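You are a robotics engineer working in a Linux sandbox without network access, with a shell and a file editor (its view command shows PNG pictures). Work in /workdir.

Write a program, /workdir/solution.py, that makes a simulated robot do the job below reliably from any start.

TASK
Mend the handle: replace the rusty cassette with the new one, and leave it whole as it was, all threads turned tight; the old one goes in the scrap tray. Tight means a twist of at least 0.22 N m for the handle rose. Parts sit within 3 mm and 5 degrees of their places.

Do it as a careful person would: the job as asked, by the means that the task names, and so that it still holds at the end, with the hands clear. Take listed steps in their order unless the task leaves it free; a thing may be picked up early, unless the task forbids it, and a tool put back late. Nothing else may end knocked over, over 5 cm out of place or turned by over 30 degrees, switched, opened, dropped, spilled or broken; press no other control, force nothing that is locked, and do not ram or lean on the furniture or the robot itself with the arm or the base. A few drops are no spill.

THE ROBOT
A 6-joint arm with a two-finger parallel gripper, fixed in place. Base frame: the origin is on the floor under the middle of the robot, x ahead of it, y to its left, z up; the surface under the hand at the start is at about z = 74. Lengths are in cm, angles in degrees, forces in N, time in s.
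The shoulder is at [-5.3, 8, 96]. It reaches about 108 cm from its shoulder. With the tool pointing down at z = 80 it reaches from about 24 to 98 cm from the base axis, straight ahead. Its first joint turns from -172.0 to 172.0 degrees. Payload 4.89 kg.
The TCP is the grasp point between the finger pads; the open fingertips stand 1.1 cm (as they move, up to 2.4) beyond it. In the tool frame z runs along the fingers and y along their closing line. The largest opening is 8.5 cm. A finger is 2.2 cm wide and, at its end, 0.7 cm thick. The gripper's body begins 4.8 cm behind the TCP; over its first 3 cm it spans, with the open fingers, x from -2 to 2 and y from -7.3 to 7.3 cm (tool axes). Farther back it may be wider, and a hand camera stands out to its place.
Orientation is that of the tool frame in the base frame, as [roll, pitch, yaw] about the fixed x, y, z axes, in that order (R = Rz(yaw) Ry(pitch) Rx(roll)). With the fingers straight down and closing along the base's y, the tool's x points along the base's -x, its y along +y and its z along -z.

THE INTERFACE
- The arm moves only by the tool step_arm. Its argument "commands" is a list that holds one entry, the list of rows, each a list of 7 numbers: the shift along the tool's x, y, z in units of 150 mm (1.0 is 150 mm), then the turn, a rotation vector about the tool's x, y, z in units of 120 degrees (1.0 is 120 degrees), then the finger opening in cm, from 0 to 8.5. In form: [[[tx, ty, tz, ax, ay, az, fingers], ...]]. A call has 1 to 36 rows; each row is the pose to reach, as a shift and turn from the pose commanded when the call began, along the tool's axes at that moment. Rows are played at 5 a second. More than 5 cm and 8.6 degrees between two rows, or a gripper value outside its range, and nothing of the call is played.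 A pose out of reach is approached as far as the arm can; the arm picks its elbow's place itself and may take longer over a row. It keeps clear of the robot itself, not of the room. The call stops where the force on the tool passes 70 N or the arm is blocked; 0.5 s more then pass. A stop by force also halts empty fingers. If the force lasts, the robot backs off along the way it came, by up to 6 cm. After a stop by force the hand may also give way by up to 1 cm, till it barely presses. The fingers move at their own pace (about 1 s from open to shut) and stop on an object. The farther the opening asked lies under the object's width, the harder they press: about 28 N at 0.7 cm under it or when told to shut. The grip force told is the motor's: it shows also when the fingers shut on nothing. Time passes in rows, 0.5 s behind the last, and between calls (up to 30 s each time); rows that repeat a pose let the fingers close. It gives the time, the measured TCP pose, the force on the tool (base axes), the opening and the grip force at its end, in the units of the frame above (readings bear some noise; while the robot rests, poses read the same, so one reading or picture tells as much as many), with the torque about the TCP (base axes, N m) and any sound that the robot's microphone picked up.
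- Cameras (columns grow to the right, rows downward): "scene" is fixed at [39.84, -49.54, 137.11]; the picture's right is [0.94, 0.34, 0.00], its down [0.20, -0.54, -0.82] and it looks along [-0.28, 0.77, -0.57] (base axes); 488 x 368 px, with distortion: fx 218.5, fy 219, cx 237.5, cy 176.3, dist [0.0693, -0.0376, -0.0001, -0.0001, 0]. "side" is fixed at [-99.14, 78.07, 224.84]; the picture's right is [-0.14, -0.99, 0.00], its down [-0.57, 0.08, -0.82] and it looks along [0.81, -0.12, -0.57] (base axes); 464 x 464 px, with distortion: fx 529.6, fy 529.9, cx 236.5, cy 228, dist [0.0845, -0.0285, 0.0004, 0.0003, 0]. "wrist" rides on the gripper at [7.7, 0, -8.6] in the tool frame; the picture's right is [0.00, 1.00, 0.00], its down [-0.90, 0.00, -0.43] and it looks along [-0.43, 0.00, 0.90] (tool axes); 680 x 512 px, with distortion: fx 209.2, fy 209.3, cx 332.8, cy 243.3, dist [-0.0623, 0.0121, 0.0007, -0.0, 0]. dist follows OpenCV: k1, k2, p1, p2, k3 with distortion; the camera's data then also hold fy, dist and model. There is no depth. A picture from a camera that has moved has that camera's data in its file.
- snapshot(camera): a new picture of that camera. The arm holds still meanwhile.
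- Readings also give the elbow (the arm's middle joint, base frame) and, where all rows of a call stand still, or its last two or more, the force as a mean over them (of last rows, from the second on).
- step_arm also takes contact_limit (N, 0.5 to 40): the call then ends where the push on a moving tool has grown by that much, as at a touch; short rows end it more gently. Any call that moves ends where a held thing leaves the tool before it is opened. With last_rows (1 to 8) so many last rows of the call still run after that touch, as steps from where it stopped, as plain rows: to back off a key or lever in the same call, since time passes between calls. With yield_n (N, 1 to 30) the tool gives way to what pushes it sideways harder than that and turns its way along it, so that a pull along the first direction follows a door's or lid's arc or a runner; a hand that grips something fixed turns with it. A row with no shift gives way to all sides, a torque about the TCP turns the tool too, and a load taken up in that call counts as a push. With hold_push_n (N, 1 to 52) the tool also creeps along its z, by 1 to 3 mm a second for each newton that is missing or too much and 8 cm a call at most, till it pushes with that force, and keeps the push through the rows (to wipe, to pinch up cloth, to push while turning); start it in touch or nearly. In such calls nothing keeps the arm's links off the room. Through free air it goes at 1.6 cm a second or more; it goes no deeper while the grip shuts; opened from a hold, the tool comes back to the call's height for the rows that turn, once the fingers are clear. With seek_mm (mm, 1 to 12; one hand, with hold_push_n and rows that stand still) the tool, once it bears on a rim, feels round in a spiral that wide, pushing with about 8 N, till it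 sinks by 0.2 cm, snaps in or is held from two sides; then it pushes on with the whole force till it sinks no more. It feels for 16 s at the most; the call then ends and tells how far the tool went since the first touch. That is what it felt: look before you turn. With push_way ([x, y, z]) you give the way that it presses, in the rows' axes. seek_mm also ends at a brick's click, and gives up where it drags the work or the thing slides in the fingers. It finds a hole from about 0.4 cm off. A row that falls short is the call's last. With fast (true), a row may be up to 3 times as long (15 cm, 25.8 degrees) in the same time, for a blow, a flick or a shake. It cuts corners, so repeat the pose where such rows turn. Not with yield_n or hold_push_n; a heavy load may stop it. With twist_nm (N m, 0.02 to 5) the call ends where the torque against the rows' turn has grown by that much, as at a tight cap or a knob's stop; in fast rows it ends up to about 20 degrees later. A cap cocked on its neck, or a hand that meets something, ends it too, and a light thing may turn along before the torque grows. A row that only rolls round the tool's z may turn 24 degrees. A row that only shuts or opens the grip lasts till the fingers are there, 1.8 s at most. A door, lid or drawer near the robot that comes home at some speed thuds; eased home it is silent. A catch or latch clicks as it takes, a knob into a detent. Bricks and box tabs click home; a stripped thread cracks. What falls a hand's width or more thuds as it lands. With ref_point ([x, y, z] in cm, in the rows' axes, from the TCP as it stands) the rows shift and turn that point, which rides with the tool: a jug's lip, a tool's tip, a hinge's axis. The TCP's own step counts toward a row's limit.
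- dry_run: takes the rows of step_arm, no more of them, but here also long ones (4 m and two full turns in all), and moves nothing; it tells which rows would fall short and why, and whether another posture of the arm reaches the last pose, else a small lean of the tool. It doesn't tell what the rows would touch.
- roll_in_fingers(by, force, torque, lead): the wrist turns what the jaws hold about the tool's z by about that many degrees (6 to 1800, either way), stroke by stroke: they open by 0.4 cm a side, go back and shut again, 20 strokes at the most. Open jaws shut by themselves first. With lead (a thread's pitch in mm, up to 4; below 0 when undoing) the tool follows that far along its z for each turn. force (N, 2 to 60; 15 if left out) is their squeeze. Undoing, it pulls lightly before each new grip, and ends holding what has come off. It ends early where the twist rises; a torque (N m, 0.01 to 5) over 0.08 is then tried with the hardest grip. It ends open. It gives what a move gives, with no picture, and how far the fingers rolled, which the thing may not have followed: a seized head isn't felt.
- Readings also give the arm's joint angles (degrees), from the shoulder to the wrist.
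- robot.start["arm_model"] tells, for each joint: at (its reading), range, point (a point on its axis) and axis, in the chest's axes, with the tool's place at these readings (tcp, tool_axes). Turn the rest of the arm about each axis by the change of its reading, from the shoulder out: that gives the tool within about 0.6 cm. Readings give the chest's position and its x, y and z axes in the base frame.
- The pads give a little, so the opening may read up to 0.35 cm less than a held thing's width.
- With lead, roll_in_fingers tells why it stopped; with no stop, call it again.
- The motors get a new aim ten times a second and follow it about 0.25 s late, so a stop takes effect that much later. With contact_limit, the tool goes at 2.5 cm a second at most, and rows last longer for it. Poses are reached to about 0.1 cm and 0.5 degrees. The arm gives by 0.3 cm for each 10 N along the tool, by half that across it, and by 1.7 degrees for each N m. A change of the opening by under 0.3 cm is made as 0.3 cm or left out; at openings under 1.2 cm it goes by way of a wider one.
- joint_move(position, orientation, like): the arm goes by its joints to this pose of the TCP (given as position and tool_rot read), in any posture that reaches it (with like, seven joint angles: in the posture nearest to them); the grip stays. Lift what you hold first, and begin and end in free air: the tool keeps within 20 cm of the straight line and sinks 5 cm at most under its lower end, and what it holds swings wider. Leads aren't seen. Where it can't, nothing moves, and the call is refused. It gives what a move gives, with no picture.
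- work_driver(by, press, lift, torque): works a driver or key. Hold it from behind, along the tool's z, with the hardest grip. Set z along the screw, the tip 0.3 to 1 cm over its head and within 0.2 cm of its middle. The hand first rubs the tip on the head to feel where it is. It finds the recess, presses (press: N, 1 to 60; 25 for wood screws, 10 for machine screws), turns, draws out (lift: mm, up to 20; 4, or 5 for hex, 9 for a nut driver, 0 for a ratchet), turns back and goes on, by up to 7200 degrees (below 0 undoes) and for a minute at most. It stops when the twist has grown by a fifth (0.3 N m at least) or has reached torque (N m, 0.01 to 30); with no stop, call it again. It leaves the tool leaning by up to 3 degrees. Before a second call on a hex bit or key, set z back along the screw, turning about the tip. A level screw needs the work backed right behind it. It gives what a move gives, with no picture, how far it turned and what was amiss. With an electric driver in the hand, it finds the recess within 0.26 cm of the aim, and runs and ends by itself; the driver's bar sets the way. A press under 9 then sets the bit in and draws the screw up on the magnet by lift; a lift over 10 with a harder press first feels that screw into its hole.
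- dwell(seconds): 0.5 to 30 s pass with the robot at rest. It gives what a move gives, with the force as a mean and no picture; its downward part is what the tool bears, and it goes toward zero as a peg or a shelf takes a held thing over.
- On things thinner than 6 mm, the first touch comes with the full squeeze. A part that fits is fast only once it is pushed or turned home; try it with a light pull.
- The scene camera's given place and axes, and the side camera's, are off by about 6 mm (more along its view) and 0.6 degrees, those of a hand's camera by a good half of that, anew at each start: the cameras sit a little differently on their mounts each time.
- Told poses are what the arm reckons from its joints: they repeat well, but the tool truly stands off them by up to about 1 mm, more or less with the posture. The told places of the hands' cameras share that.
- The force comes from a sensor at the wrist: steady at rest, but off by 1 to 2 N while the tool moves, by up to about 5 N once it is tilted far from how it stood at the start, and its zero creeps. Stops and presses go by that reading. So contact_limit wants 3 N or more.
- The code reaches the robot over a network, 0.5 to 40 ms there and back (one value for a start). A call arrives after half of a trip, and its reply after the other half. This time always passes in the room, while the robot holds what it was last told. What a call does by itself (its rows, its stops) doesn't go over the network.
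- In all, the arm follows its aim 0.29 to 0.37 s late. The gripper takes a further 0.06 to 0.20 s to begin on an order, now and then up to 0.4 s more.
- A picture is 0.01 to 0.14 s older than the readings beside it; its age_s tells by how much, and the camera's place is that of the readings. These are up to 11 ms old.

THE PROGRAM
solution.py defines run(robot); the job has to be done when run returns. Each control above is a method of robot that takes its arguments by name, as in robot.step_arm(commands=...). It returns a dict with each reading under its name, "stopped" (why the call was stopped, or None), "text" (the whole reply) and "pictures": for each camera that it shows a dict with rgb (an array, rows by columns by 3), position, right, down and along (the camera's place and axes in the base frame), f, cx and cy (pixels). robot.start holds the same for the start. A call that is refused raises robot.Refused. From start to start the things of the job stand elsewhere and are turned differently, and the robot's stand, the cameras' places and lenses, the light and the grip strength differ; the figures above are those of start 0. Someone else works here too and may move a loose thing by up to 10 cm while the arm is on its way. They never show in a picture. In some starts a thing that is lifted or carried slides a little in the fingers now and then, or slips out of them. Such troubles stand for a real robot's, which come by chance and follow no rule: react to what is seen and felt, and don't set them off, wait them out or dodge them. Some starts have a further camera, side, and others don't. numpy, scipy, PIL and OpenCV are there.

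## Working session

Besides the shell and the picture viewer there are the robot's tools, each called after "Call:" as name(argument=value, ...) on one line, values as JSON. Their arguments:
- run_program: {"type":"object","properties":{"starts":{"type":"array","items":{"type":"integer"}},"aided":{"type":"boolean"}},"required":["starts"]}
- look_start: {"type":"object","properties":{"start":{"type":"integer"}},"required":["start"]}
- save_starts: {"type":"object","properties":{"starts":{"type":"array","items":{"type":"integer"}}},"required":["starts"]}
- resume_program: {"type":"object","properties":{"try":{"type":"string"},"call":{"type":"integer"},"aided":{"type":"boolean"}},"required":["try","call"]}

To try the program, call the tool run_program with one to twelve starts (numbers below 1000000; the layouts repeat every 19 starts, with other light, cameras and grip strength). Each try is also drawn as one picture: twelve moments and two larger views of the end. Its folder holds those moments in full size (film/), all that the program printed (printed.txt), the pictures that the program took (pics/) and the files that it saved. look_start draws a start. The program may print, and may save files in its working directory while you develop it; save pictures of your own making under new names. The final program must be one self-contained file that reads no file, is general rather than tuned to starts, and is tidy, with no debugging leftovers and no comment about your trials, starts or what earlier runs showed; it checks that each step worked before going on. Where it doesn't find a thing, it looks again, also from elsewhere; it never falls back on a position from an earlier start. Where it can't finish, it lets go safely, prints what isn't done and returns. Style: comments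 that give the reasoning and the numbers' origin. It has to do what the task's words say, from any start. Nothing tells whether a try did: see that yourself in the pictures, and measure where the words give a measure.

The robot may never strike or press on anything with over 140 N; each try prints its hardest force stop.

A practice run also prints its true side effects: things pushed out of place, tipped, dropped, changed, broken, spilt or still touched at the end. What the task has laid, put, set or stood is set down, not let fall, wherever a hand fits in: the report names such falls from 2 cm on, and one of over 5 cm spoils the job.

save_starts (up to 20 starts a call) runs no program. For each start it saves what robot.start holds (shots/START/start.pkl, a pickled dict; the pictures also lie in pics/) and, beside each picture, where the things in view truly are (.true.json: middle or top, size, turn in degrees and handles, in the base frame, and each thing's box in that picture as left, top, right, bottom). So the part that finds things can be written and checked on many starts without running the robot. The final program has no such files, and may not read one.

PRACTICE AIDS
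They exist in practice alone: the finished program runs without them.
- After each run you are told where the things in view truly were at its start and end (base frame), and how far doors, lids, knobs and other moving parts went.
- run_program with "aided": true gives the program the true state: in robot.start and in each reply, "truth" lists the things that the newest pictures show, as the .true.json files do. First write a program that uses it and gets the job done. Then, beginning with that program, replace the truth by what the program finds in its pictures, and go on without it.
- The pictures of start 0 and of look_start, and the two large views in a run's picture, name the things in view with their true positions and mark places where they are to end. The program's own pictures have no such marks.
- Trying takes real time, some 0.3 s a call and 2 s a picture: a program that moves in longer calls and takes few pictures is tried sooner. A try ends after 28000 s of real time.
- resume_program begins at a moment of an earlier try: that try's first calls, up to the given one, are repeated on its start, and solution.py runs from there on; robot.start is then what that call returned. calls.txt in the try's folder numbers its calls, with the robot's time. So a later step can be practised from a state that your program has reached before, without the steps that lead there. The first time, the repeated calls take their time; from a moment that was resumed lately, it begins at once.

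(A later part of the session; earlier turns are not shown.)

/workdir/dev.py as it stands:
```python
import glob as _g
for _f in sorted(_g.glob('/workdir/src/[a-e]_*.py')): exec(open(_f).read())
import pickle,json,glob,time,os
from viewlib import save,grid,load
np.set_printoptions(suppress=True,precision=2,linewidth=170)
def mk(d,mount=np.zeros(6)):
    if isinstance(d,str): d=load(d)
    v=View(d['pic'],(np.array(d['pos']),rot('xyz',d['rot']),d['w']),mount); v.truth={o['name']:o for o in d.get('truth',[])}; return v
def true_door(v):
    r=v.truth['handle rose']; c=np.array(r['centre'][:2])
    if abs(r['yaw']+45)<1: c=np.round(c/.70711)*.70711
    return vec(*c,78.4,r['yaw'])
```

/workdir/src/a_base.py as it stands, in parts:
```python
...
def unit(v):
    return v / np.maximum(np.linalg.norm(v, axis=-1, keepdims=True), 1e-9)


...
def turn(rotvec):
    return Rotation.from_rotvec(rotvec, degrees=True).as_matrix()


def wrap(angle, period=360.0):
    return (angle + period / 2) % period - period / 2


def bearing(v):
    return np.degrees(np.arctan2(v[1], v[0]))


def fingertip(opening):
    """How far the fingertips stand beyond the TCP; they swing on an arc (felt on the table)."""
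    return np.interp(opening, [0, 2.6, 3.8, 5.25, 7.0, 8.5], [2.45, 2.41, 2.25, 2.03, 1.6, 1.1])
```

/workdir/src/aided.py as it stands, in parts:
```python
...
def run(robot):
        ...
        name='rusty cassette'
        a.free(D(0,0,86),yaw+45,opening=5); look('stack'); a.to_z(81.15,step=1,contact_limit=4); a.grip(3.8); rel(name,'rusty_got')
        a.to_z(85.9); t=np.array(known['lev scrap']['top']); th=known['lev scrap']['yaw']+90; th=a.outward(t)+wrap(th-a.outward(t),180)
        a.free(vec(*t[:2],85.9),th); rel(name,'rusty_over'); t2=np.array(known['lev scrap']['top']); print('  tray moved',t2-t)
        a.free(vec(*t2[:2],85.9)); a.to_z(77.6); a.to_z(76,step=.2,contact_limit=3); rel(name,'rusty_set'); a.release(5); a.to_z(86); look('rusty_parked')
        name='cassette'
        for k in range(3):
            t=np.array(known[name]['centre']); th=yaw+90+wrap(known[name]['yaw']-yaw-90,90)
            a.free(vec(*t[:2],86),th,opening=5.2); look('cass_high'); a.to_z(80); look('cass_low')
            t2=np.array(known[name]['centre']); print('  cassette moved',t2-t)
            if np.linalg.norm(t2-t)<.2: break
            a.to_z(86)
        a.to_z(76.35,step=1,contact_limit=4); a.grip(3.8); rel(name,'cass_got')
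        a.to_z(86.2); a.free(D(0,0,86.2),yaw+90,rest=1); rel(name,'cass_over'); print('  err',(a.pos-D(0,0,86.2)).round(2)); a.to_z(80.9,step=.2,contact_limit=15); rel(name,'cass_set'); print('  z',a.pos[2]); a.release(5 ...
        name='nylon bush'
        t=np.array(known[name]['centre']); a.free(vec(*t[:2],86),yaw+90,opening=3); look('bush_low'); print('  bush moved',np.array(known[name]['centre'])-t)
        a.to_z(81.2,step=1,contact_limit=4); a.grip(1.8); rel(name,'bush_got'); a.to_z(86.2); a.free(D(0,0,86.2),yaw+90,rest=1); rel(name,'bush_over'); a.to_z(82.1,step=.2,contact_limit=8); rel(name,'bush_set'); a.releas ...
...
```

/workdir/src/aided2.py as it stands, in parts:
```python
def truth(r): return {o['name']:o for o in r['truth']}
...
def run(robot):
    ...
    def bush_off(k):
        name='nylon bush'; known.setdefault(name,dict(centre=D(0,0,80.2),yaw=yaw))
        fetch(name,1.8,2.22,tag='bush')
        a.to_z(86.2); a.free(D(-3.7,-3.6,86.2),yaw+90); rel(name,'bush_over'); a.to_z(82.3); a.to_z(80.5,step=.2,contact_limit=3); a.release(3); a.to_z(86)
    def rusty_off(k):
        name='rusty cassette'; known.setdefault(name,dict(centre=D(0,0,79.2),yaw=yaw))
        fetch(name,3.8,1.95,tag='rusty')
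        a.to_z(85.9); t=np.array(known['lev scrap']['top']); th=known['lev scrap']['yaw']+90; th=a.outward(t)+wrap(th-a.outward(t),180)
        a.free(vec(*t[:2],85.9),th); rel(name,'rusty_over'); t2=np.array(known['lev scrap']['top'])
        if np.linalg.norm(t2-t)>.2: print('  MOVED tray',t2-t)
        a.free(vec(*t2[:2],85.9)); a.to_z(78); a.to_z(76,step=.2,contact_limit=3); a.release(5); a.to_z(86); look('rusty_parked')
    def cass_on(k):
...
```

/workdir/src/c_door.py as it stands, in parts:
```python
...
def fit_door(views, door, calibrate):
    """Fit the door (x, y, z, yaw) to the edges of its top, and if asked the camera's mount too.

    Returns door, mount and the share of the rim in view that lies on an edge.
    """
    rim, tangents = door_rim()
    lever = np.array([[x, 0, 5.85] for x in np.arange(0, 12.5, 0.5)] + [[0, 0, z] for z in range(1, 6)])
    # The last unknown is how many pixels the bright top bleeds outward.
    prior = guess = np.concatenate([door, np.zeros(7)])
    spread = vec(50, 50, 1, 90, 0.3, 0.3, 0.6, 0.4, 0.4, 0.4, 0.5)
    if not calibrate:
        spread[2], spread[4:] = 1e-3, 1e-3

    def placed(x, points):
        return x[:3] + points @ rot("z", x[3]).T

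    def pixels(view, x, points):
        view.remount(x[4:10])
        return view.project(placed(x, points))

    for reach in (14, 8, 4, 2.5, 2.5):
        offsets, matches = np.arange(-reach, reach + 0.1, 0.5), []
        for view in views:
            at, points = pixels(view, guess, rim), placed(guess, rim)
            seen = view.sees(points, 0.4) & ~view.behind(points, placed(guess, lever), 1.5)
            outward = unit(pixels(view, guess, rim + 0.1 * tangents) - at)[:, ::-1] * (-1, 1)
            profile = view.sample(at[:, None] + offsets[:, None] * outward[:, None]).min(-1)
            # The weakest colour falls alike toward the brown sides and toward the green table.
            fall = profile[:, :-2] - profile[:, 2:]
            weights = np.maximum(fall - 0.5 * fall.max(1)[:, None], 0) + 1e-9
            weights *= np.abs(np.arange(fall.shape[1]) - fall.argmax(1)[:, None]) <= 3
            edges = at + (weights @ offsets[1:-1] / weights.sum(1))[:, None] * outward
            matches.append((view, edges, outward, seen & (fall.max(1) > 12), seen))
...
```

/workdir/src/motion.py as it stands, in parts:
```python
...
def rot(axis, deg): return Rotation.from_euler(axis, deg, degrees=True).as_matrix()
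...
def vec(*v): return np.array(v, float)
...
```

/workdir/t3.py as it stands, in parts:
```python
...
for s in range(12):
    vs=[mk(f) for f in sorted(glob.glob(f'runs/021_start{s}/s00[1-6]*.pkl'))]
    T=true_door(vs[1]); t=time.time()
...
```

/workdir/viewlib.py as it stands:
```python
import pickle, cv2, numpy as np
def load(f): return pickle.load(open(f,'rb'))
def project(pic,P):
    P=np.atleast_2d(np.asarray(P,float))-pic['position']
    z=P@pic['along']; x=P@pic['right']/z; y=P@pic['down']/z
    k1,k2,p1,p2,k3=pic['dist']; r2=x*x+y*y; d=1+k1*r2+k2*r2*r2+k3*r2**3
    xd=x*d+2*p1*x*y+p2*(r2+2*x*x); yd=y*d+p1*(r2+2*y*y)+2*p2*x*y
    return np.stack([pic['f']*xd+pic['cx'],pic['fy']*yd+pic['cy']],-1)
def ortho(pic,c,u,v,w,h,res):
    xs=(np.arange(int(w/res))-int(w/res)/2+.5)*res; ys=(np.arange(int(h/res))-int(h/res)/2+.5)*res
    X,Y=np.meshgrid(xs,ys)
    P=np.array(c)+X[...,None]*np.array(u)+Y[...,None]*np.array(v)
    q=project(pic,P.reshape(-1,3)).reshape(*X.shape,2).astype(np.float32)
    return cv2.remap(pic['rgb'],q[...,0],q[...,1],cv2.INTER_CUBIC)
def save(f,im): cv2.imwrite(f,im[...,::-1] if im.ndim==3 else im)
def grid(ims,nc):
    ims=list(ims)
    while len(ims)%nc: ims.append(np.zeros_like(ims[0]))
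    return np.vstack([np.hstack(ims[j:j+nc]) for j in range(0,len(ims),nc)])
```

View /workdir/v/a.png

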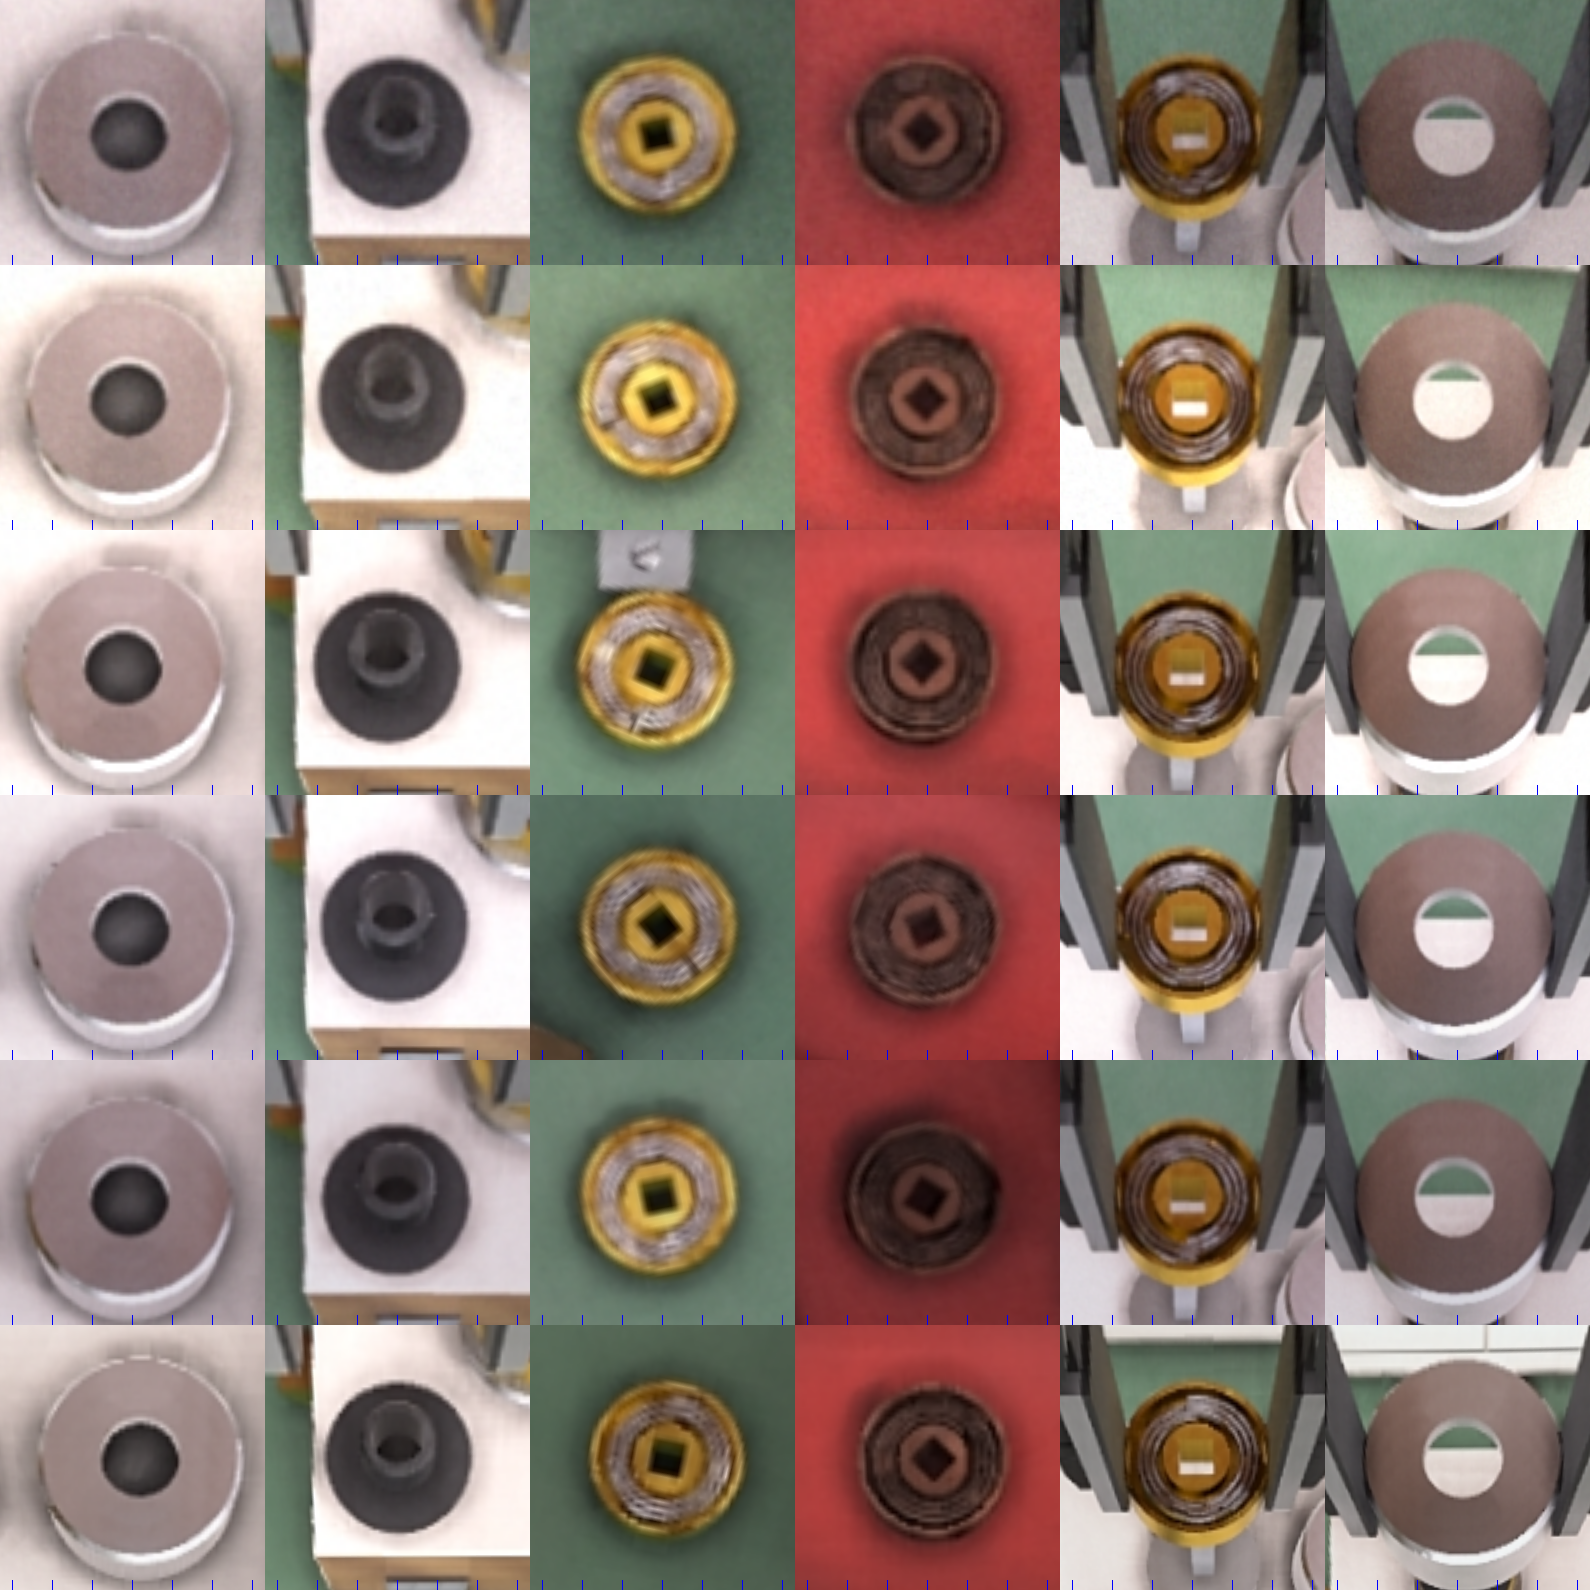

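```bash
cd /workdir && python - <<'EOF'
s=open('src/b_view.py').read()
i=s.index('    def sees('); j=s.index('    def behind(')
s=s[:i]+'''    def sees(self, points):
        """Which points lie in the picture and not behind the gripper."""
        return (self.sample(self.project(points), self.clear) > 0.9) & ((points - self.position) @ self.axes[:, 2] > 1)

'''+s[j:]
s=s.replace('''        self.picture, self.hand = picture, hand
        self.rgb = cv2.GaussianBlur(picture["rgb"].astype(np.float32), (0, 0), 0.7)
        self.remount(mount)
''','''        self.picture, self.maps = picture, {}
        self.rgb = blur(picture["rgb"].astype(np.float32), 0.7)
        self.remount(mount)
        self.clear = np.pad(np.ones(np.subtract(self.rgb.shape[:2], 6), np.float32), 3)
        if hand is not None:
            tcp, axes, opening = hand
            for block in gripper_blocks(opening):
                outline = cv2.convexHull(np.round(self.project(tcp + block @ axes.T)).astype(np.int32))
                cv2.fillConvexPoly(self.clear, outline, 0)
            self.clear = cv2.erode(self.clear, np.ones((5, 5)))
''')
s=s.replace('''

class View:''','''

def blur(image, sigma):
    return cv2.GaussianBlur(image, (0, 0), sigma)


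def gripper_blocks(opening):
    """The gripper as blocks of eight corners (tool axes): pad, knuckle and link a side, and the body."""
    half, tip = opening / 2, fingertip(opening)

    def block(*ends):
        return np.array([[sign * x, y, z] for x, y0, y1, z in ends for y in (y0, y1) for sign in (-1, 1)])

    finger = [block((1.1, half, half + 0.75, tip), (1.1, half, half + 1.2, tip - 3.8)),
              block((1.35, half + 0.6, half + 1.4, tip - 2.0), (1.35, half + 0.2, half + 3.3, tip - 5.0)),
              block((1.9, half + 0.2, half + 3.3, tip - 4.5), (1.9, 0.5, 7.3, -7.5))]
    body = block((2.0, -2.5, 2.5, -4.8), (3.0, -3.8, 3.8, -8.0))
    return finger + [corners * (1, -1, 1) for corners in finger] + [body]


class View:''',1)
open('src/b_view.py','w').write(s)
s=open('src/c_door.py').read().replace('view.sees(points, 0.4)','view.sees(points)')
open('src/c_door.py','w').write(s)
EOF
cat > t4.py <<'EOF'
from dev import *
cal=load('v/cal21.pkl')
ims=[]
for s,tag in ((1,'calib'),(1,'rose_high'),(1,'cass_over'),(1,'bush_over'),(7,'lever_low'),(7,'rose_over')):
    d,m=cal[s]
    fs=sorted(glob.glob(f'runs/021_start{s}/*{tag}.pkl')) or sorted(glob.glob(f'runs/021_start3/*{tag}.pkl'))
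    v=mk(fs[0],m if 'start7' in fs[0] or s==1 else cal[3][1])
    im=v.picture['rgb'].copy(); im[v.clear<.5]=im[v.clear<.5]*.8+[50,0,50]
    ims.append(im[220:,60:620])
save('v/a.png',grid(ims,3))
EOF
python t4.py
```

```text
(no output)
```

View /workdir/v/a.png

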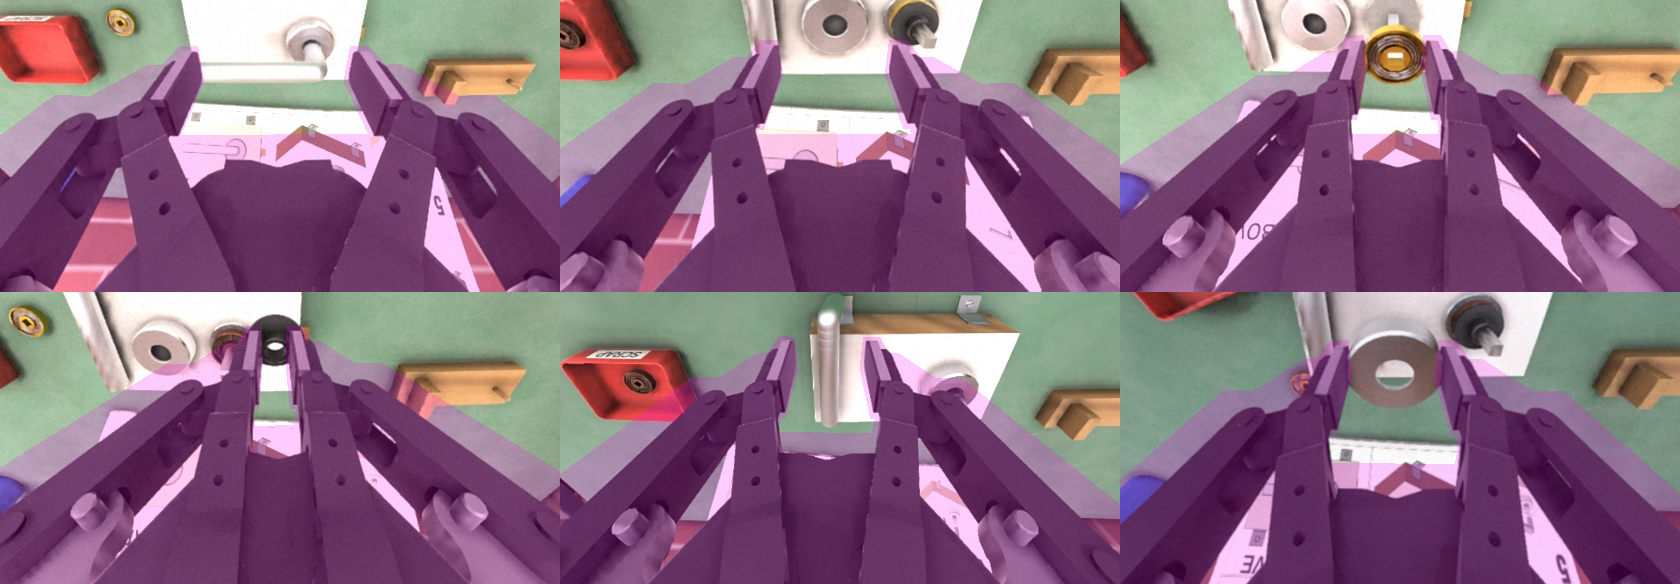

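```bash
cd /workdir && cat > src/d_shapes.py <<'EOF'


def circle(radius, z, count):
    angles = (np.arange(count) + 0.5) * 2 * np.pi / count
    return np.stack([radius * np.cos(angles), radius * np.sin(angles), np.full(count, z)], -1)


def rim(radius, z, face, outer=True):
    """Edge samples (point, tangent, the two faces that meet there, bulge) of a circle about z."""
    count = int(8 + 8 * radius)
    out, up = circle(1, 0, count), np.tile(face * UP, (count, 1))
    return circle(radius, z, count), np.cross(UP, out), up, out if outer else up, np.zeros(count)


def flanks(start, end, radius, count):
    """Edge samples of a cylinder's outline: points of its axis, moved across the line of sight."""
    points = np.repeat(np.linspace(start, end, count), 2, 0)
    along = np.tile(unit(np.subtract(end, start, dtype=float)), (2 * count, 1))
    return points, along, 0 * along, 0 * along, np.tile([radius, -radius], count)


def square(half, z):
    """Edge samples of a square hole in a top face."""
    sides = np.repeat([rot("z", 90 * k) for k in range(4)], 4, 0)
    points = np.einsum("nij,nj->ni", sides, [[half, s * half, z] for s in (-0.6, -0.2, 0.2, 0.6)] * 4)
    return points, sides[:, :, 1], sides[:, :, 2], sides[:, :, 2], np.zeros(16)


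def patch(points, face, sign=1.0):
    """Colour samples (point, face, whether the part's colour is due there)."""
    return points, np.tile(face * UP, (len(points), 1)), np.full(len(points), sign)


def brass(r, g, b):
    return (b < 0.56 * g) & (g > 0.55 * r) & (r > 0.9 * g)


def rust(r, g, b):
    return (g < 0.88 * r) & (g > 0.42 * r) & (b > 0.62 * g) & (g < 0.45)


def black(r, g, b):
    return (np.abs(r - g) < 0.03 + 0.1 * g) & (np.abs(b - g) < 0.03 + 0.15 * g) & (g < 0.5)


def chrome(r, g, b):
    return (g < 1.1 * r) & (b > 0.72 * r) & (g > 0.25)


class Shape:
    """A part in its own axes (z up as it sits on the spindle): its edges, colours and hull."""

    def __init__(self, colour, edges, patches, hull):
        self.colour, self.hull = colour, np.concatenate(hull)
        self.edges = [np.concatenate(column).astype(np.float32) for column in zip(*edges)]
        self.patches = [np.concatenate(column).astype(np.float32) for column in zip(*patches)]


# Sizes in cm, measured in rectified hand-camera pictures and by gripping. A round part's origin
# is its middle; the lever's is where the axes of neck and bar meet, with x along the bar.
DISC_RIMS = [rim(1.9, 0.4, 1), rim(1.9, -0.4, -1)]
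DISC_HULL = [circle(radius, z, 16) for radius in (1.9, 1.0) for z in (-0.4, 0.4)]
CASSETTE = Shape(brass, DISC_RIMS + [rim(0.87, 0.4, 1, False)],
                 [patch(circle(1.7, 0.4, 8), 1), patch(circle(0.7, 0.4, 4), 1), patch(circle(1.2, 0.4, 6), 1, -1),
                  patch(circle(1.7, -0.4, 6), -1), patch(circle(1.2, -0.4, 12), -1)], DISC_HULL)
SQUARE_HOLE = Shape(brass, [square(0.43, 0.4)], [patch(circle(0.7, 0.4, 4), 1)], DISC_HULL)
RUSTY = Shape(rust, DISC_RIMS, [patch(circle(radius, 0.4 * face, 8), face) for radius in (0.8, 1.6) for face in (1, -1)],
              DISC_HULL)
BUSH = Shape(black, [rim(1.83, -0.4, 1), rim(1.83, -0.6, -1), rim(0.88, 0.6, 1, False), rim(0.62, -0.6, -1, False)],
             [patch(circle(1.5, -0.5, 12), 0), patch(circle(0.75, 0.4, 4), 0)],
             [circle(1.85, -0.6, 16), circle(1.85, -0.4, 16), circle(0.9, 0.6, 12)])
ROSE = Shape(chrome, [rim(2.47, 0.8, 1), rim(2.6, -0.8, -1), rim(0.97, 0.8, 1, False), rim(0.97, 0.6, -1, False),
                      rim(2.25, -0.8, -1, False), flanks((0, 0, -0.5), (0, 0, 0.4), 2.6, 2)],
             [patch(circle(1.5, 0.7, 6), 0), patch(circle(2.1, 0.7, 10), 0)],
             [circle(2.6, -0.8, 24), circle(2.5, 0.8, 24), circle(1.4, 0.8, 12)])
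ALONG_BAR = rot("y", 90)
LEVER = Shape(chrome, [flanks((0.6, 0, 0), (12.2, 0, 0), 0.95, 16), flanks((0, 0, -0.3), (0, 0, -3.3), 0.95, 6),
                       rim(0.95, -3.45, -1), [a if a.ndim == 1 else a @ ALONG_BAR.T for a in rim(0.9, 12.4, 1)]],
              [patch(np.linspace((0, 0, 0), (12, 0, 0), 13), 0), patch(np.linspace((0, 0, -1), (0, 0, -3), 3), 0)],
              [circle(0.95, x, 12) @ ALONG_BAR.T for x in np.linspace(0, 12.4, 13)]
              + [circle(0.95, z, 12) for z in (0, -1.2, -2.4, -3.45)])


def evidence(view, colour, white, sigma):
    """Per pixel: edge strength by doubled direction (two channels), colour match, and clear sight."""
    if (colour, sigma) not in view.maps:
        def gradients(image):
            gx, gy = (cv2.Sobel(image, -1, *order, scale=1 / 8) for order in ((1, 0), (0, 1)))
            return (gx * gx).sum(-1), (gy * gy).sum(-1), (gx * gy).sum(-1)

        # Logarithms let dark edges count. Shadows are soft, so what survives a blur is taken off.
        image = np.log(view.rgb + 30)
        xx, yy, xy = gradients(image)
        sharp = np.sqrt(xx + yy) - np.sqrt(sum(gradients(blur(image, 2.5))[:2]))
        sharp = np.maximum(sharp - np.median(np.abs(sharp)), 0)
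        sharp = sharp / (sharp + 0.03) / (xx + yy + 1e-9) * np.hypot(1, sigma)
        match = colour(*np.moveaxis(view.rgb / white, -1, 0)) * 2.0 - 1
        layers = np.stack([sharp * (xx - yy), sharp * 2 * xy, match, np.ones_like(match)], -1)
        view.maps[colour, sigma] = blur((layers * view.clear[..., None]).astype(np.float32), sigma)
    return view.maps[colour, sigma]


def agreement(shape, views, white, centres, axes, sigma, stride=1):
    """How well each pose explains the pictures: about 0 for chance, 0.5 to 0.8 for the part itself."""
    points, tangents, face, wall, bulge = (column[::stride] for column in shape.edges)
    spots, spot_faces, due = (column[::stride] for column in shape.patches)
    centres, back = centres.astype(np.float32), axes.astype(np.float32).transpose(0, 2, 1)
    sums = np.zeros((4, len(centres)))
    for view in views:
        maps = evidence(view, shape.colour, white, sigma)
        eye = ((view.position - centres)[:, None] @ axes).astype(np.float32)    # in the part's axes
        sight = eye - points
        shown = np.maximum((sight * face).sum(-1), (sight * wall).sum(-1)) >= 0
        at = centres[:, None] + (points + bulge[:, None] * unit(np.cross(tangents, sight))) @ back
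        pixels = view.project(at)
        dx, dy = np.moveaxis(unit(view.project(at + 0.2 * tangents @ back) - pixels), -1, 0)
        values = view.sample(pixels, maps)
        across = values[..., 0] * (dy * dy - dx * dx) - values[..., 1] * 2 * dx * dy
        sums[:2] += (shown * across).sum(1), (shown * values[..., 3]).sum(1)
        shown = ((eye - spots) * spot_faces).sum(-1) >= 0
        values = view.sample(view.project(centres[:, None] + spots @ back), maps)
        sums[2:] += (shown * due * values[..., 2]).sum(1), (shown * values[..., 3]).sum(1)
    # The added counts keep a pose that is hardly in sight from scoring.
    return sums[0] / (sums[1] + 0.15 * len(points)) + 0.3 * (sums[2] / (sums[3] + 0.1 * len(spots)) - 1) + 0.1


def climb(score, centres, axes, stages, shifts=np.eye(3), turns=np.eye(3)):
    """Improve many poses side by side by random steps, dropping the worst from stage to stage.

    A stage is (blur in pixels, step in cm, poses kept, rounds); `shifts` and `turns` span the freedom.
    """
    random, brood = np.random.default_rng(0), 30
    for sigma, step, kept, rounds in stages:
        best = np.argsort(-score(centres, axes, sigma))[:kept]
        centres, axes = centres[best], axes[best]
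        for _ in range(rounds):
            size = step * random.random((len(centres) * brood, 1))
            size[::brood] = 0
            moved = np.repeat(centres, brood, 0) + size * random.normal(size=(len(size), len(shifts))) @ shifts
            turned = turn(25 * size * random.normal(size=(len(size), len(turns))) @ turns) @ np.repeat(axes, brood, 0)
            scores = score(moved, turned, sigma).reshape(-1, brood)
            best = scores.argmax(1) + brood * np.arange(len(centres))
            centres, axes = moved[best], turned[best]
    best = scores.max(1).argmax()
    return centres[best], axes[best], scores.max()
EOF
python - <<'EOF'
s=open('/workdir/src/b_view.py').read()
s=s.replace("local = (points - self.position) @ self.axes\n","local = (points - self.position.astype(points.dtype)) @ self.axes.astype(points.dtype)\n")
s=s.replace('k1, k2, p1, p2, k3 = pic.get("dist", np.zeros(5))','k1, k2, p1, p2, k3 = map(float, pic.get("dist", np.zeros(5)))')
open('/workdir/src/b_view.py','w').write(s)
EOF
cat >> dev.py <<'EOF'
def draw(v,shape,c,R,im=None,half=60,zoom=3,at=None):
    P,T,f,w,b=shape.edges; eye=(v.position-c)@R; sight=eye-P
    shown=np.maximum((sight*f).sum(-1),(sight*w).sum(-1))>=0
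    px=v.project(c+(P+b[:,None]*unit(np.cross(T,sight)))@R.T)[shown]
    m=np.round(v.project(c+R@shape.hull.mean(0) if at is None else at)).astype(int)
    im=np.pad(v.picture['rgb'],((300,300),(300,300),(0,0)))
    m=np.clip(m,-200,700)
    im=cv2.resize(np.ascontiguousarray(im[m[1]+300-half:m[1]+300+half,m[0]+300-half:m[0]+300+half]),None,fx=zoom,fy=zoom,interpolation=cv2.INTER_CUBIC)
    if im.shape[:2]!=(int(2*half*zoom),)*2: im=np.zeros((int(2*half*zoom),)*2+(3,),np.uint8)
    for q in (px-m+half+.5)*zoom-.5: cv2.circle(im,tuple(np.round(q).astype(int)),1,(0,0,255),-1)
    return im
def white_of(vs,d):
    P=d[:3]+level_grid((4,0),5.5,.5,0).reshape(-1,3)*(1.7,1,1)@rot('z',d[3]).T
    return np.median(np.concatenate([v.colours(P)[v.sees(P)] for v in vs]),0)
SH={'handle rose':ROSE,'nylon bush':BUSH,'cassette':CASSETTE,'rusty cassette':RUSTY,'door lever':LEVER}
EOF
cat > t5.py <<'EOF'
from dev import *
ims=[]; cal={}
for s in range(12):
    vs=[mk(f) for f in sorted(glob.glob(f'runs/021_start{s}/s00[1-6]*.pkl'))]
    T=true_door(vs[1]); import builtins
    src=open('src/c_door.py').read().replace('vec(50, 50, 1, 90','vec(50, 50, .02, 90'); exec(src)
    d,m,sh=fit_door(vs,T,True); W=white_of(vs,d); cal[s]=d,m,W,d-T
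    off=vec(*(d-T)[:2],0); out=[]
    for tag,name,k in (('rose_high','handle rose',0),('bush_high','nylon bush',1),('cass_high','cassette',0),('rusty_parked','rusty cassette',0),('bush_high','nylon bush',0),('rusty_high','rusty cassette',0)):
        fs=sorted(glob.glob(f'runs/021_start{s}/*{tag}.pkl'))
        if len(fs)<=k: continue
        v=mk(fs[k],m); c0=np.array(v.truth[name]['centre'])+off; sh=SH[name]
        P=level_grid(c0+[.3,.2,0],1.5,.2,c0[2]).reshape(-1,3); t=time.time()
        c,R,sc=climb(lambda c,R,sg:agreement(sh,[v],W,c,R,sg),P,np.tile(np.eye(3),(len(P),1,1)),[(2,.2,6,1),(1,.1,2,2),(.6,.04,1,3)],np.eye(3)[:2],np.zeros((1,3)))
        e=(c-c0)@rot('z',d[3]); out.append(f'{e[:2]} {sc:.2f}')
        if name=='cassette':
            A=rot('z',np.arange(0,90,1.)[:,None]); sc=agreement(SQUARE_HOLE,[v],W,np.tile(c,(90,1)),A,.6); out[-1]+=f' yaw {wrap(sc.argmax()-v.truth[name]["yaw"],90)}'
        if s in (0,1,10): ims.append(draw(v,sh,c,R,half=45))
    print(s,W,' | '.join(out),round(time.time()-t,2))
pickle.dump(cal,open('v/cal21.pkl','wb'))
save('v/a.png',grid(ims,6))
EOF
python t5.py
```

```text
0 [193.72 180.23 182.62] [-0.07  0.01] 0.51 | [0.04 0.  ] 0.71 | [-0.07 -0.02] 0.62 yaw 1.0 | [0.08 0.06] 0.53 | [-0.01  0.05] 0.41 | [-0.03  0.01] 0.37 0.2
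1 [242.39 227.77 222.45] [-0.01  0.05] 0.50 | [-0.03 -0.  ] 0.76 | [-0.03 -0.  ] 0.65 yaw -3.0 | [-0.02 -0.07] 0.53 | [0.   0.03] 0.30 | [-0.07  0.19] 0.35 0.19
2 [236.93 207.17 205.55] [ 0.09 -0.23] 0.44 | [0.1  0.01] 0.71 | [0.01 0.03] 0.49 yaw -2.0 | [ 0.05 -0.14] 0.48 | [-0.03  0.05] 0.29 | [-0.44 -0.11] 0.32 0.19
3 [237.09 222.1  220.58] [-0.07  0.01] 0.55 | [-0.07 -0.02] 0.80 | [-0.   -0.09] 0.63 yaw 1.0 | [0.09 0.01] 0.53 | [-0.2  -0.25] 0.38 | [ 0.01 -0.02] 0.50 0.2
4 [206.56 194.85 199.86] [ 0.01 -0.04] 0.55 | [0.03 0.03] 0.74 | [-0.01  0.02] 0.65 yaw 1.0 | [-0.02 -0.1 ] 0.55 | [ 0.07 -0.11] 0.32 | [-0.03  0.14] 0.38 0.2
5 [230.82 209.53 197.44] [-0.02  0.02] 0.53 | [ 0.05 -0.02] 0.77 | [ 0.02 -0.02] 0.57 yaw -3.0 | [ 0.06 -0.17] 0.54 | [ 0.01 -0.01] 0.31 | [0.03 0.12] 0.33 0.19
6 [218.88 206.86 206.68] [-0.03 -0.01] 0.53 | [-0.01 -0.01] 0.75 | [-0.03  0.01] 0.71 yaw 0.0 | [-0.03 -0.1 ] 0.59 | [ 0.05 -0.26] 0.30 | [-0.06  0.16] 0.39 0.19
7 [213.77 204.11 210.1 ] [-0.02 -0.05] 0.47 | [0.02 0.01] 0.73 | [ 0.02 -0.06] 0.58 yaw 2.0 | [-0.24 -0.08] 0.50 | [ 0.03 -0.4 ] 0.27 | [-0.15  0.13] 0.31 0.21
8 [188.68 175.68 180.82] [-0.05  0.01] 0.56 | [ 0.01 -0.05] 0.77 | [-0.08  0.07] 0.66 yaw -1.0 | [ 0.01 -0.  ] 0.55 | [0.08 0.01] 0.28 | [ 0. -0.] 0.39 0.2
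9 [223.42 206.27 200.95]  0.54
10 [200.68 189.15 186.19] [ 0.09 -0.05] 0.58 | [-0.11 -0.04] 0.78 | [ 0.01 -0.09] 0.64 yaw 2.0 | [ 0.06 -0.17] 0.54 | [-0.11  0.  ] 0.37 | [-0.07  0.16] 0.41 0.18
11 [221.03 207.08 212.16] [0.05 0.04] 0.37 | [0.02 0.09] 0.45 0.19
```

View /workdir/v/a.png

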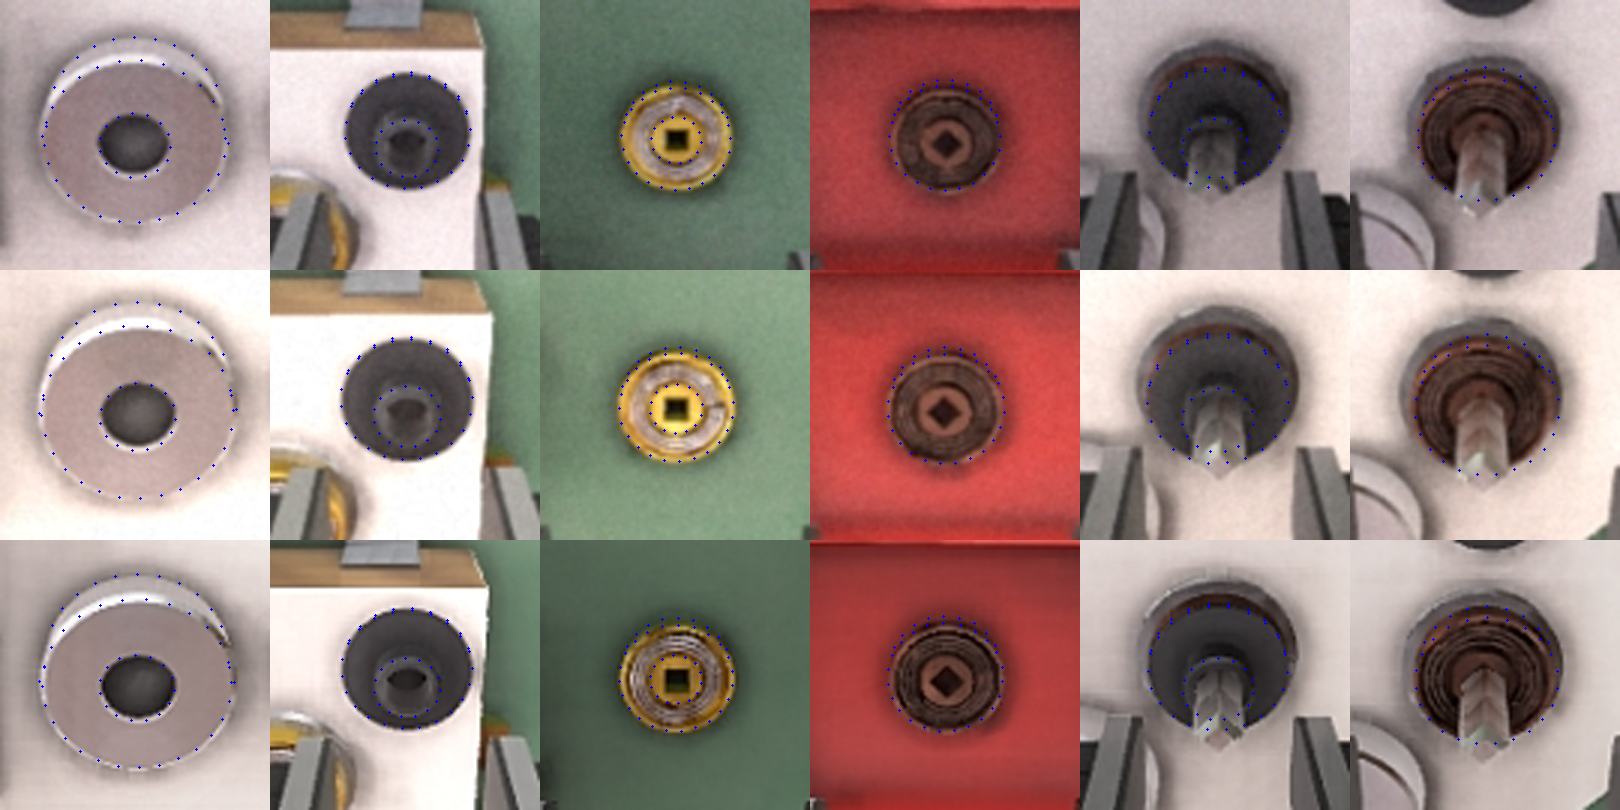

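```bash
cd /workdir
cat > t5.py <<'EOF'
from dev import *
cal=load('v/cal21.pkl'); ims=[]
DOWN=np.diag([-1.,1,-1])
for tag,name,dz in (('cass_over','cassette',1.95),('rose_over','handle rose',1.45),('bush_over','nylon bush',2.22),('lever_over','door lever',-.05)):
  for s in (0,1,2,3,4,5,6,8,10):
    d,m,W,off=cal[s]; off=vec(*off[:2],0); sh=SH[name]
    f=sorted(glob.glob(f'runs/021_start{s}/*{tag}.pkl'))[-1]; D=load(f); v=mk(D,m)
    p,T=np.array(D['pos']),rot('xyz',D['rot']); c0=p+T@[.2*(sh is LEVER),0,dz]; A=T@DOWN
    g=np.array([[x,0,z] for x in np.arange(-.6,.61,.1) for z in np.arange(-.3,1.1,.1)])
    def score(c,R,sg):
        e=(c-c0)@T
        return agreement(sh,[v],W,c,R,sg)-.1*np.abs(e[:,0])-.02*np.abs(e[:,2])-.15*np.abs(R[:,:,2]@T[:,0])
    c,R,sc=climb(score,c0+g@T.T,np.tile(A,(len(g),1,1)),[(1.5,.15,10,2),(.7,.06,3,4)],T.T[[0,2]],T.T[[1]])
    o=v.truth[name]; t=np.array(o['centre'])+off
    cc=c+R@[5.75,0,-1.25] if sh is LEVER else c
    out=f'{name} {s} est {(c-c0)@T} tilt {np.degrees(R[:,2]@T[:,0]):.0f}/{o["tilt"]} err {(cc-t)@T} {sc:.2f}'
    if sh is CASSETTE:
        Y=R@rot('z',np.arange(-45,45,1.)[:,None]); sc=agreement(SQUARE_HOLE,[v],W,np.tile(c,(90,1)),Y,.6); out+=f' yaw {wrap(bearing(Y[sc.argmax()][:,0])-o["yaw"],90):.0f} {sc.max():.2f}'
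    print(out)
    if s in (1,2,4,6,10): ims.append(draw(v,sh,c,R,half=55,at=c))
save('v/a.png',grid(ims,5))
EOF
python t5.py
```

```text
cassette 0 est [-0.09 -0.    0.07] tilt -3/0 err [-0.07 -0.08 -0.  ] 0.51 yaw -4 0.32
cassette 1 est [-0.01 -0.    0.05] tilt -3/1 err [-0.07 -0.1   0.03] 0.54 yaw -4 0.30
cassette 2 est [-0.19  0.    0.02] tilt -3/0 err [-0.06 -0.12  0.01] 0.50 yaw -11 0.25
cassette 3 est [-0.01 -0.    0.2 ] tilt -1/0 err [-0.15 -0.11  0.2 ] 0.55 yaw -2 0.45
cassette 4 est [-0.01 -0.    0.26] tilt -4/0 err [-0.01 -0.07 -0.13] 0.54 yaw -3 0.33
cassette 5 est [-0.02  0.    0.01] tilt -2/0 err [ 0.01 -0.07  0.02] 0.59 yaw -8 0.24
cassette 6 est [-0.03  0.    0.44] tilt -3/0 err [ 0.02  0.11 -0.08] 0.54 yaw 11 0.35
cassette 8 est [-0.02 -0.   -0.01] tilt -3/0 err [-0.02  0.02 -0.09] 0.51 yaw -5 0.34
cassette 10 est [-0.04 -0.    0.23] tilt -0/0 err [-0.11  0.11  0.14] 0.57 yaw 2 0.50
handle rose 0 est [-0.03 -0.    0.  ] tilt -1/0 err [ 0.03 -0.06  0.04] 0.45
handle rose 1 est [-0.01 -0.   -0.02] tilt -2/0 err [ 0.04 -0.08 -0.07] 0.46
handle rose 2 est [ 0.    0.   -0.03] tilt -2/0 err [-0.02 -0.02 -0.02] 0.46
handle rose 3 est [ 0.   -0.    0.08] tilt -0/0 err [-0.14 -0.06  0.1 ] 0.39
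handle rose 4 est [ 0.    0.   -0.01] tilt -1/0 err [ 0.08 -0.07 -0.08] 0.52
handle rose 5 est [-0.    0.    0.06] tilt -0/0 err [-0.01 -0.05  0.02] 0.42
handle rose 6 est [-0.    0.   -0.07] tilt 0/0 err [-0.02  0.11 -0.  ] 0.51
handle rose 8 est [-0.01  0.   -0.11] tilt -0/0 err [-0.08 -0.04 -0.02] 0.38
handle rose 10 est [-0.12 -0.   -0.01] tilt -0/0 err [ 0.03  0.04 -0.03] 0.54
nylon bush 0 est [ 0.01  0.   -0.24] tilt -3/0 err [ 0.1  -0.15 -0.27] 0.47
nylon bush 1 est [ 0.01 -0.   -0.28] tilt -4/0 err [ 0.06 -0.02 -0.28] 0.50
nylon bush 2 est [-0.03 -0.   -0.44] tilt -4/0 err [ 0.02 -0.03 -0.32] 0.43
nylon bush 3 est [ 0.06 -0.   -0.29] tilt -4/0 err [ 0.02 -0.06 -0.34] 0.48
nylon bush 4 est [-0.01 -0.   -0.36] tilt -4/0 err [ 0.1  -0.04 -0.36] 0.50
nylon bush 5 est [ 0.    0.   -0.11] tilt -3/0 err [-0.07 -0.01 -0.17] 0.45
nylon bush 6 est [ 0.01 -0.   -0.25] tilt -3/0 err [-0.02  0.08 -0.25] 0.46
nylon bush 8 est [ 0.14 -0.   -0.17] tilt -4/0 err [-0.02 -0.06 -0.25] 0.42
nylon bush 10 est [-0.    0.   -0.19] tilt -2/0 err [ 0.1   0.11 -0.2 ] 0.52
door lever 0 est [-0.34 -0.    0.51] tilt -2/0 err [-0.29  0.03  0.73] 0.23
door lever 1 est [-0.12  0.    0.11] tilt -0/0 err [-0.04 -0.03  0.21] 0.28
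door lever 2 est [0.64 0.   1.28] tilt -6/0 err [ 0.78 -0.01  1.91] 0.17
door lever 3 est [-0.34 -0.    0.54] tilt -3/0 err [-0.38 -0.02  0.86] 0.28
door lever 4 est [-0.    0.    0.02] tilt -2/0 err [-0.06  0.03  0.21] 0.29
door lever 5 est [-0.19 -0.    0.08] tilt -4/0 err [-0.03  0.    0.43] 0.32
door lever 6 est [-0.53 -0.    0.1 ] tilt -6/4 err [-0.15  0.04  0.19] 0.31
door lever 8 est [-0.23 -0.    0.42] tilt 0/0 err [-0.29  0.11  0.39] 0.33
door lever 10 est [-0.43 -0.    0.03] tilt -5/0 err [-0.07  0.04  0.49] 0.21
```

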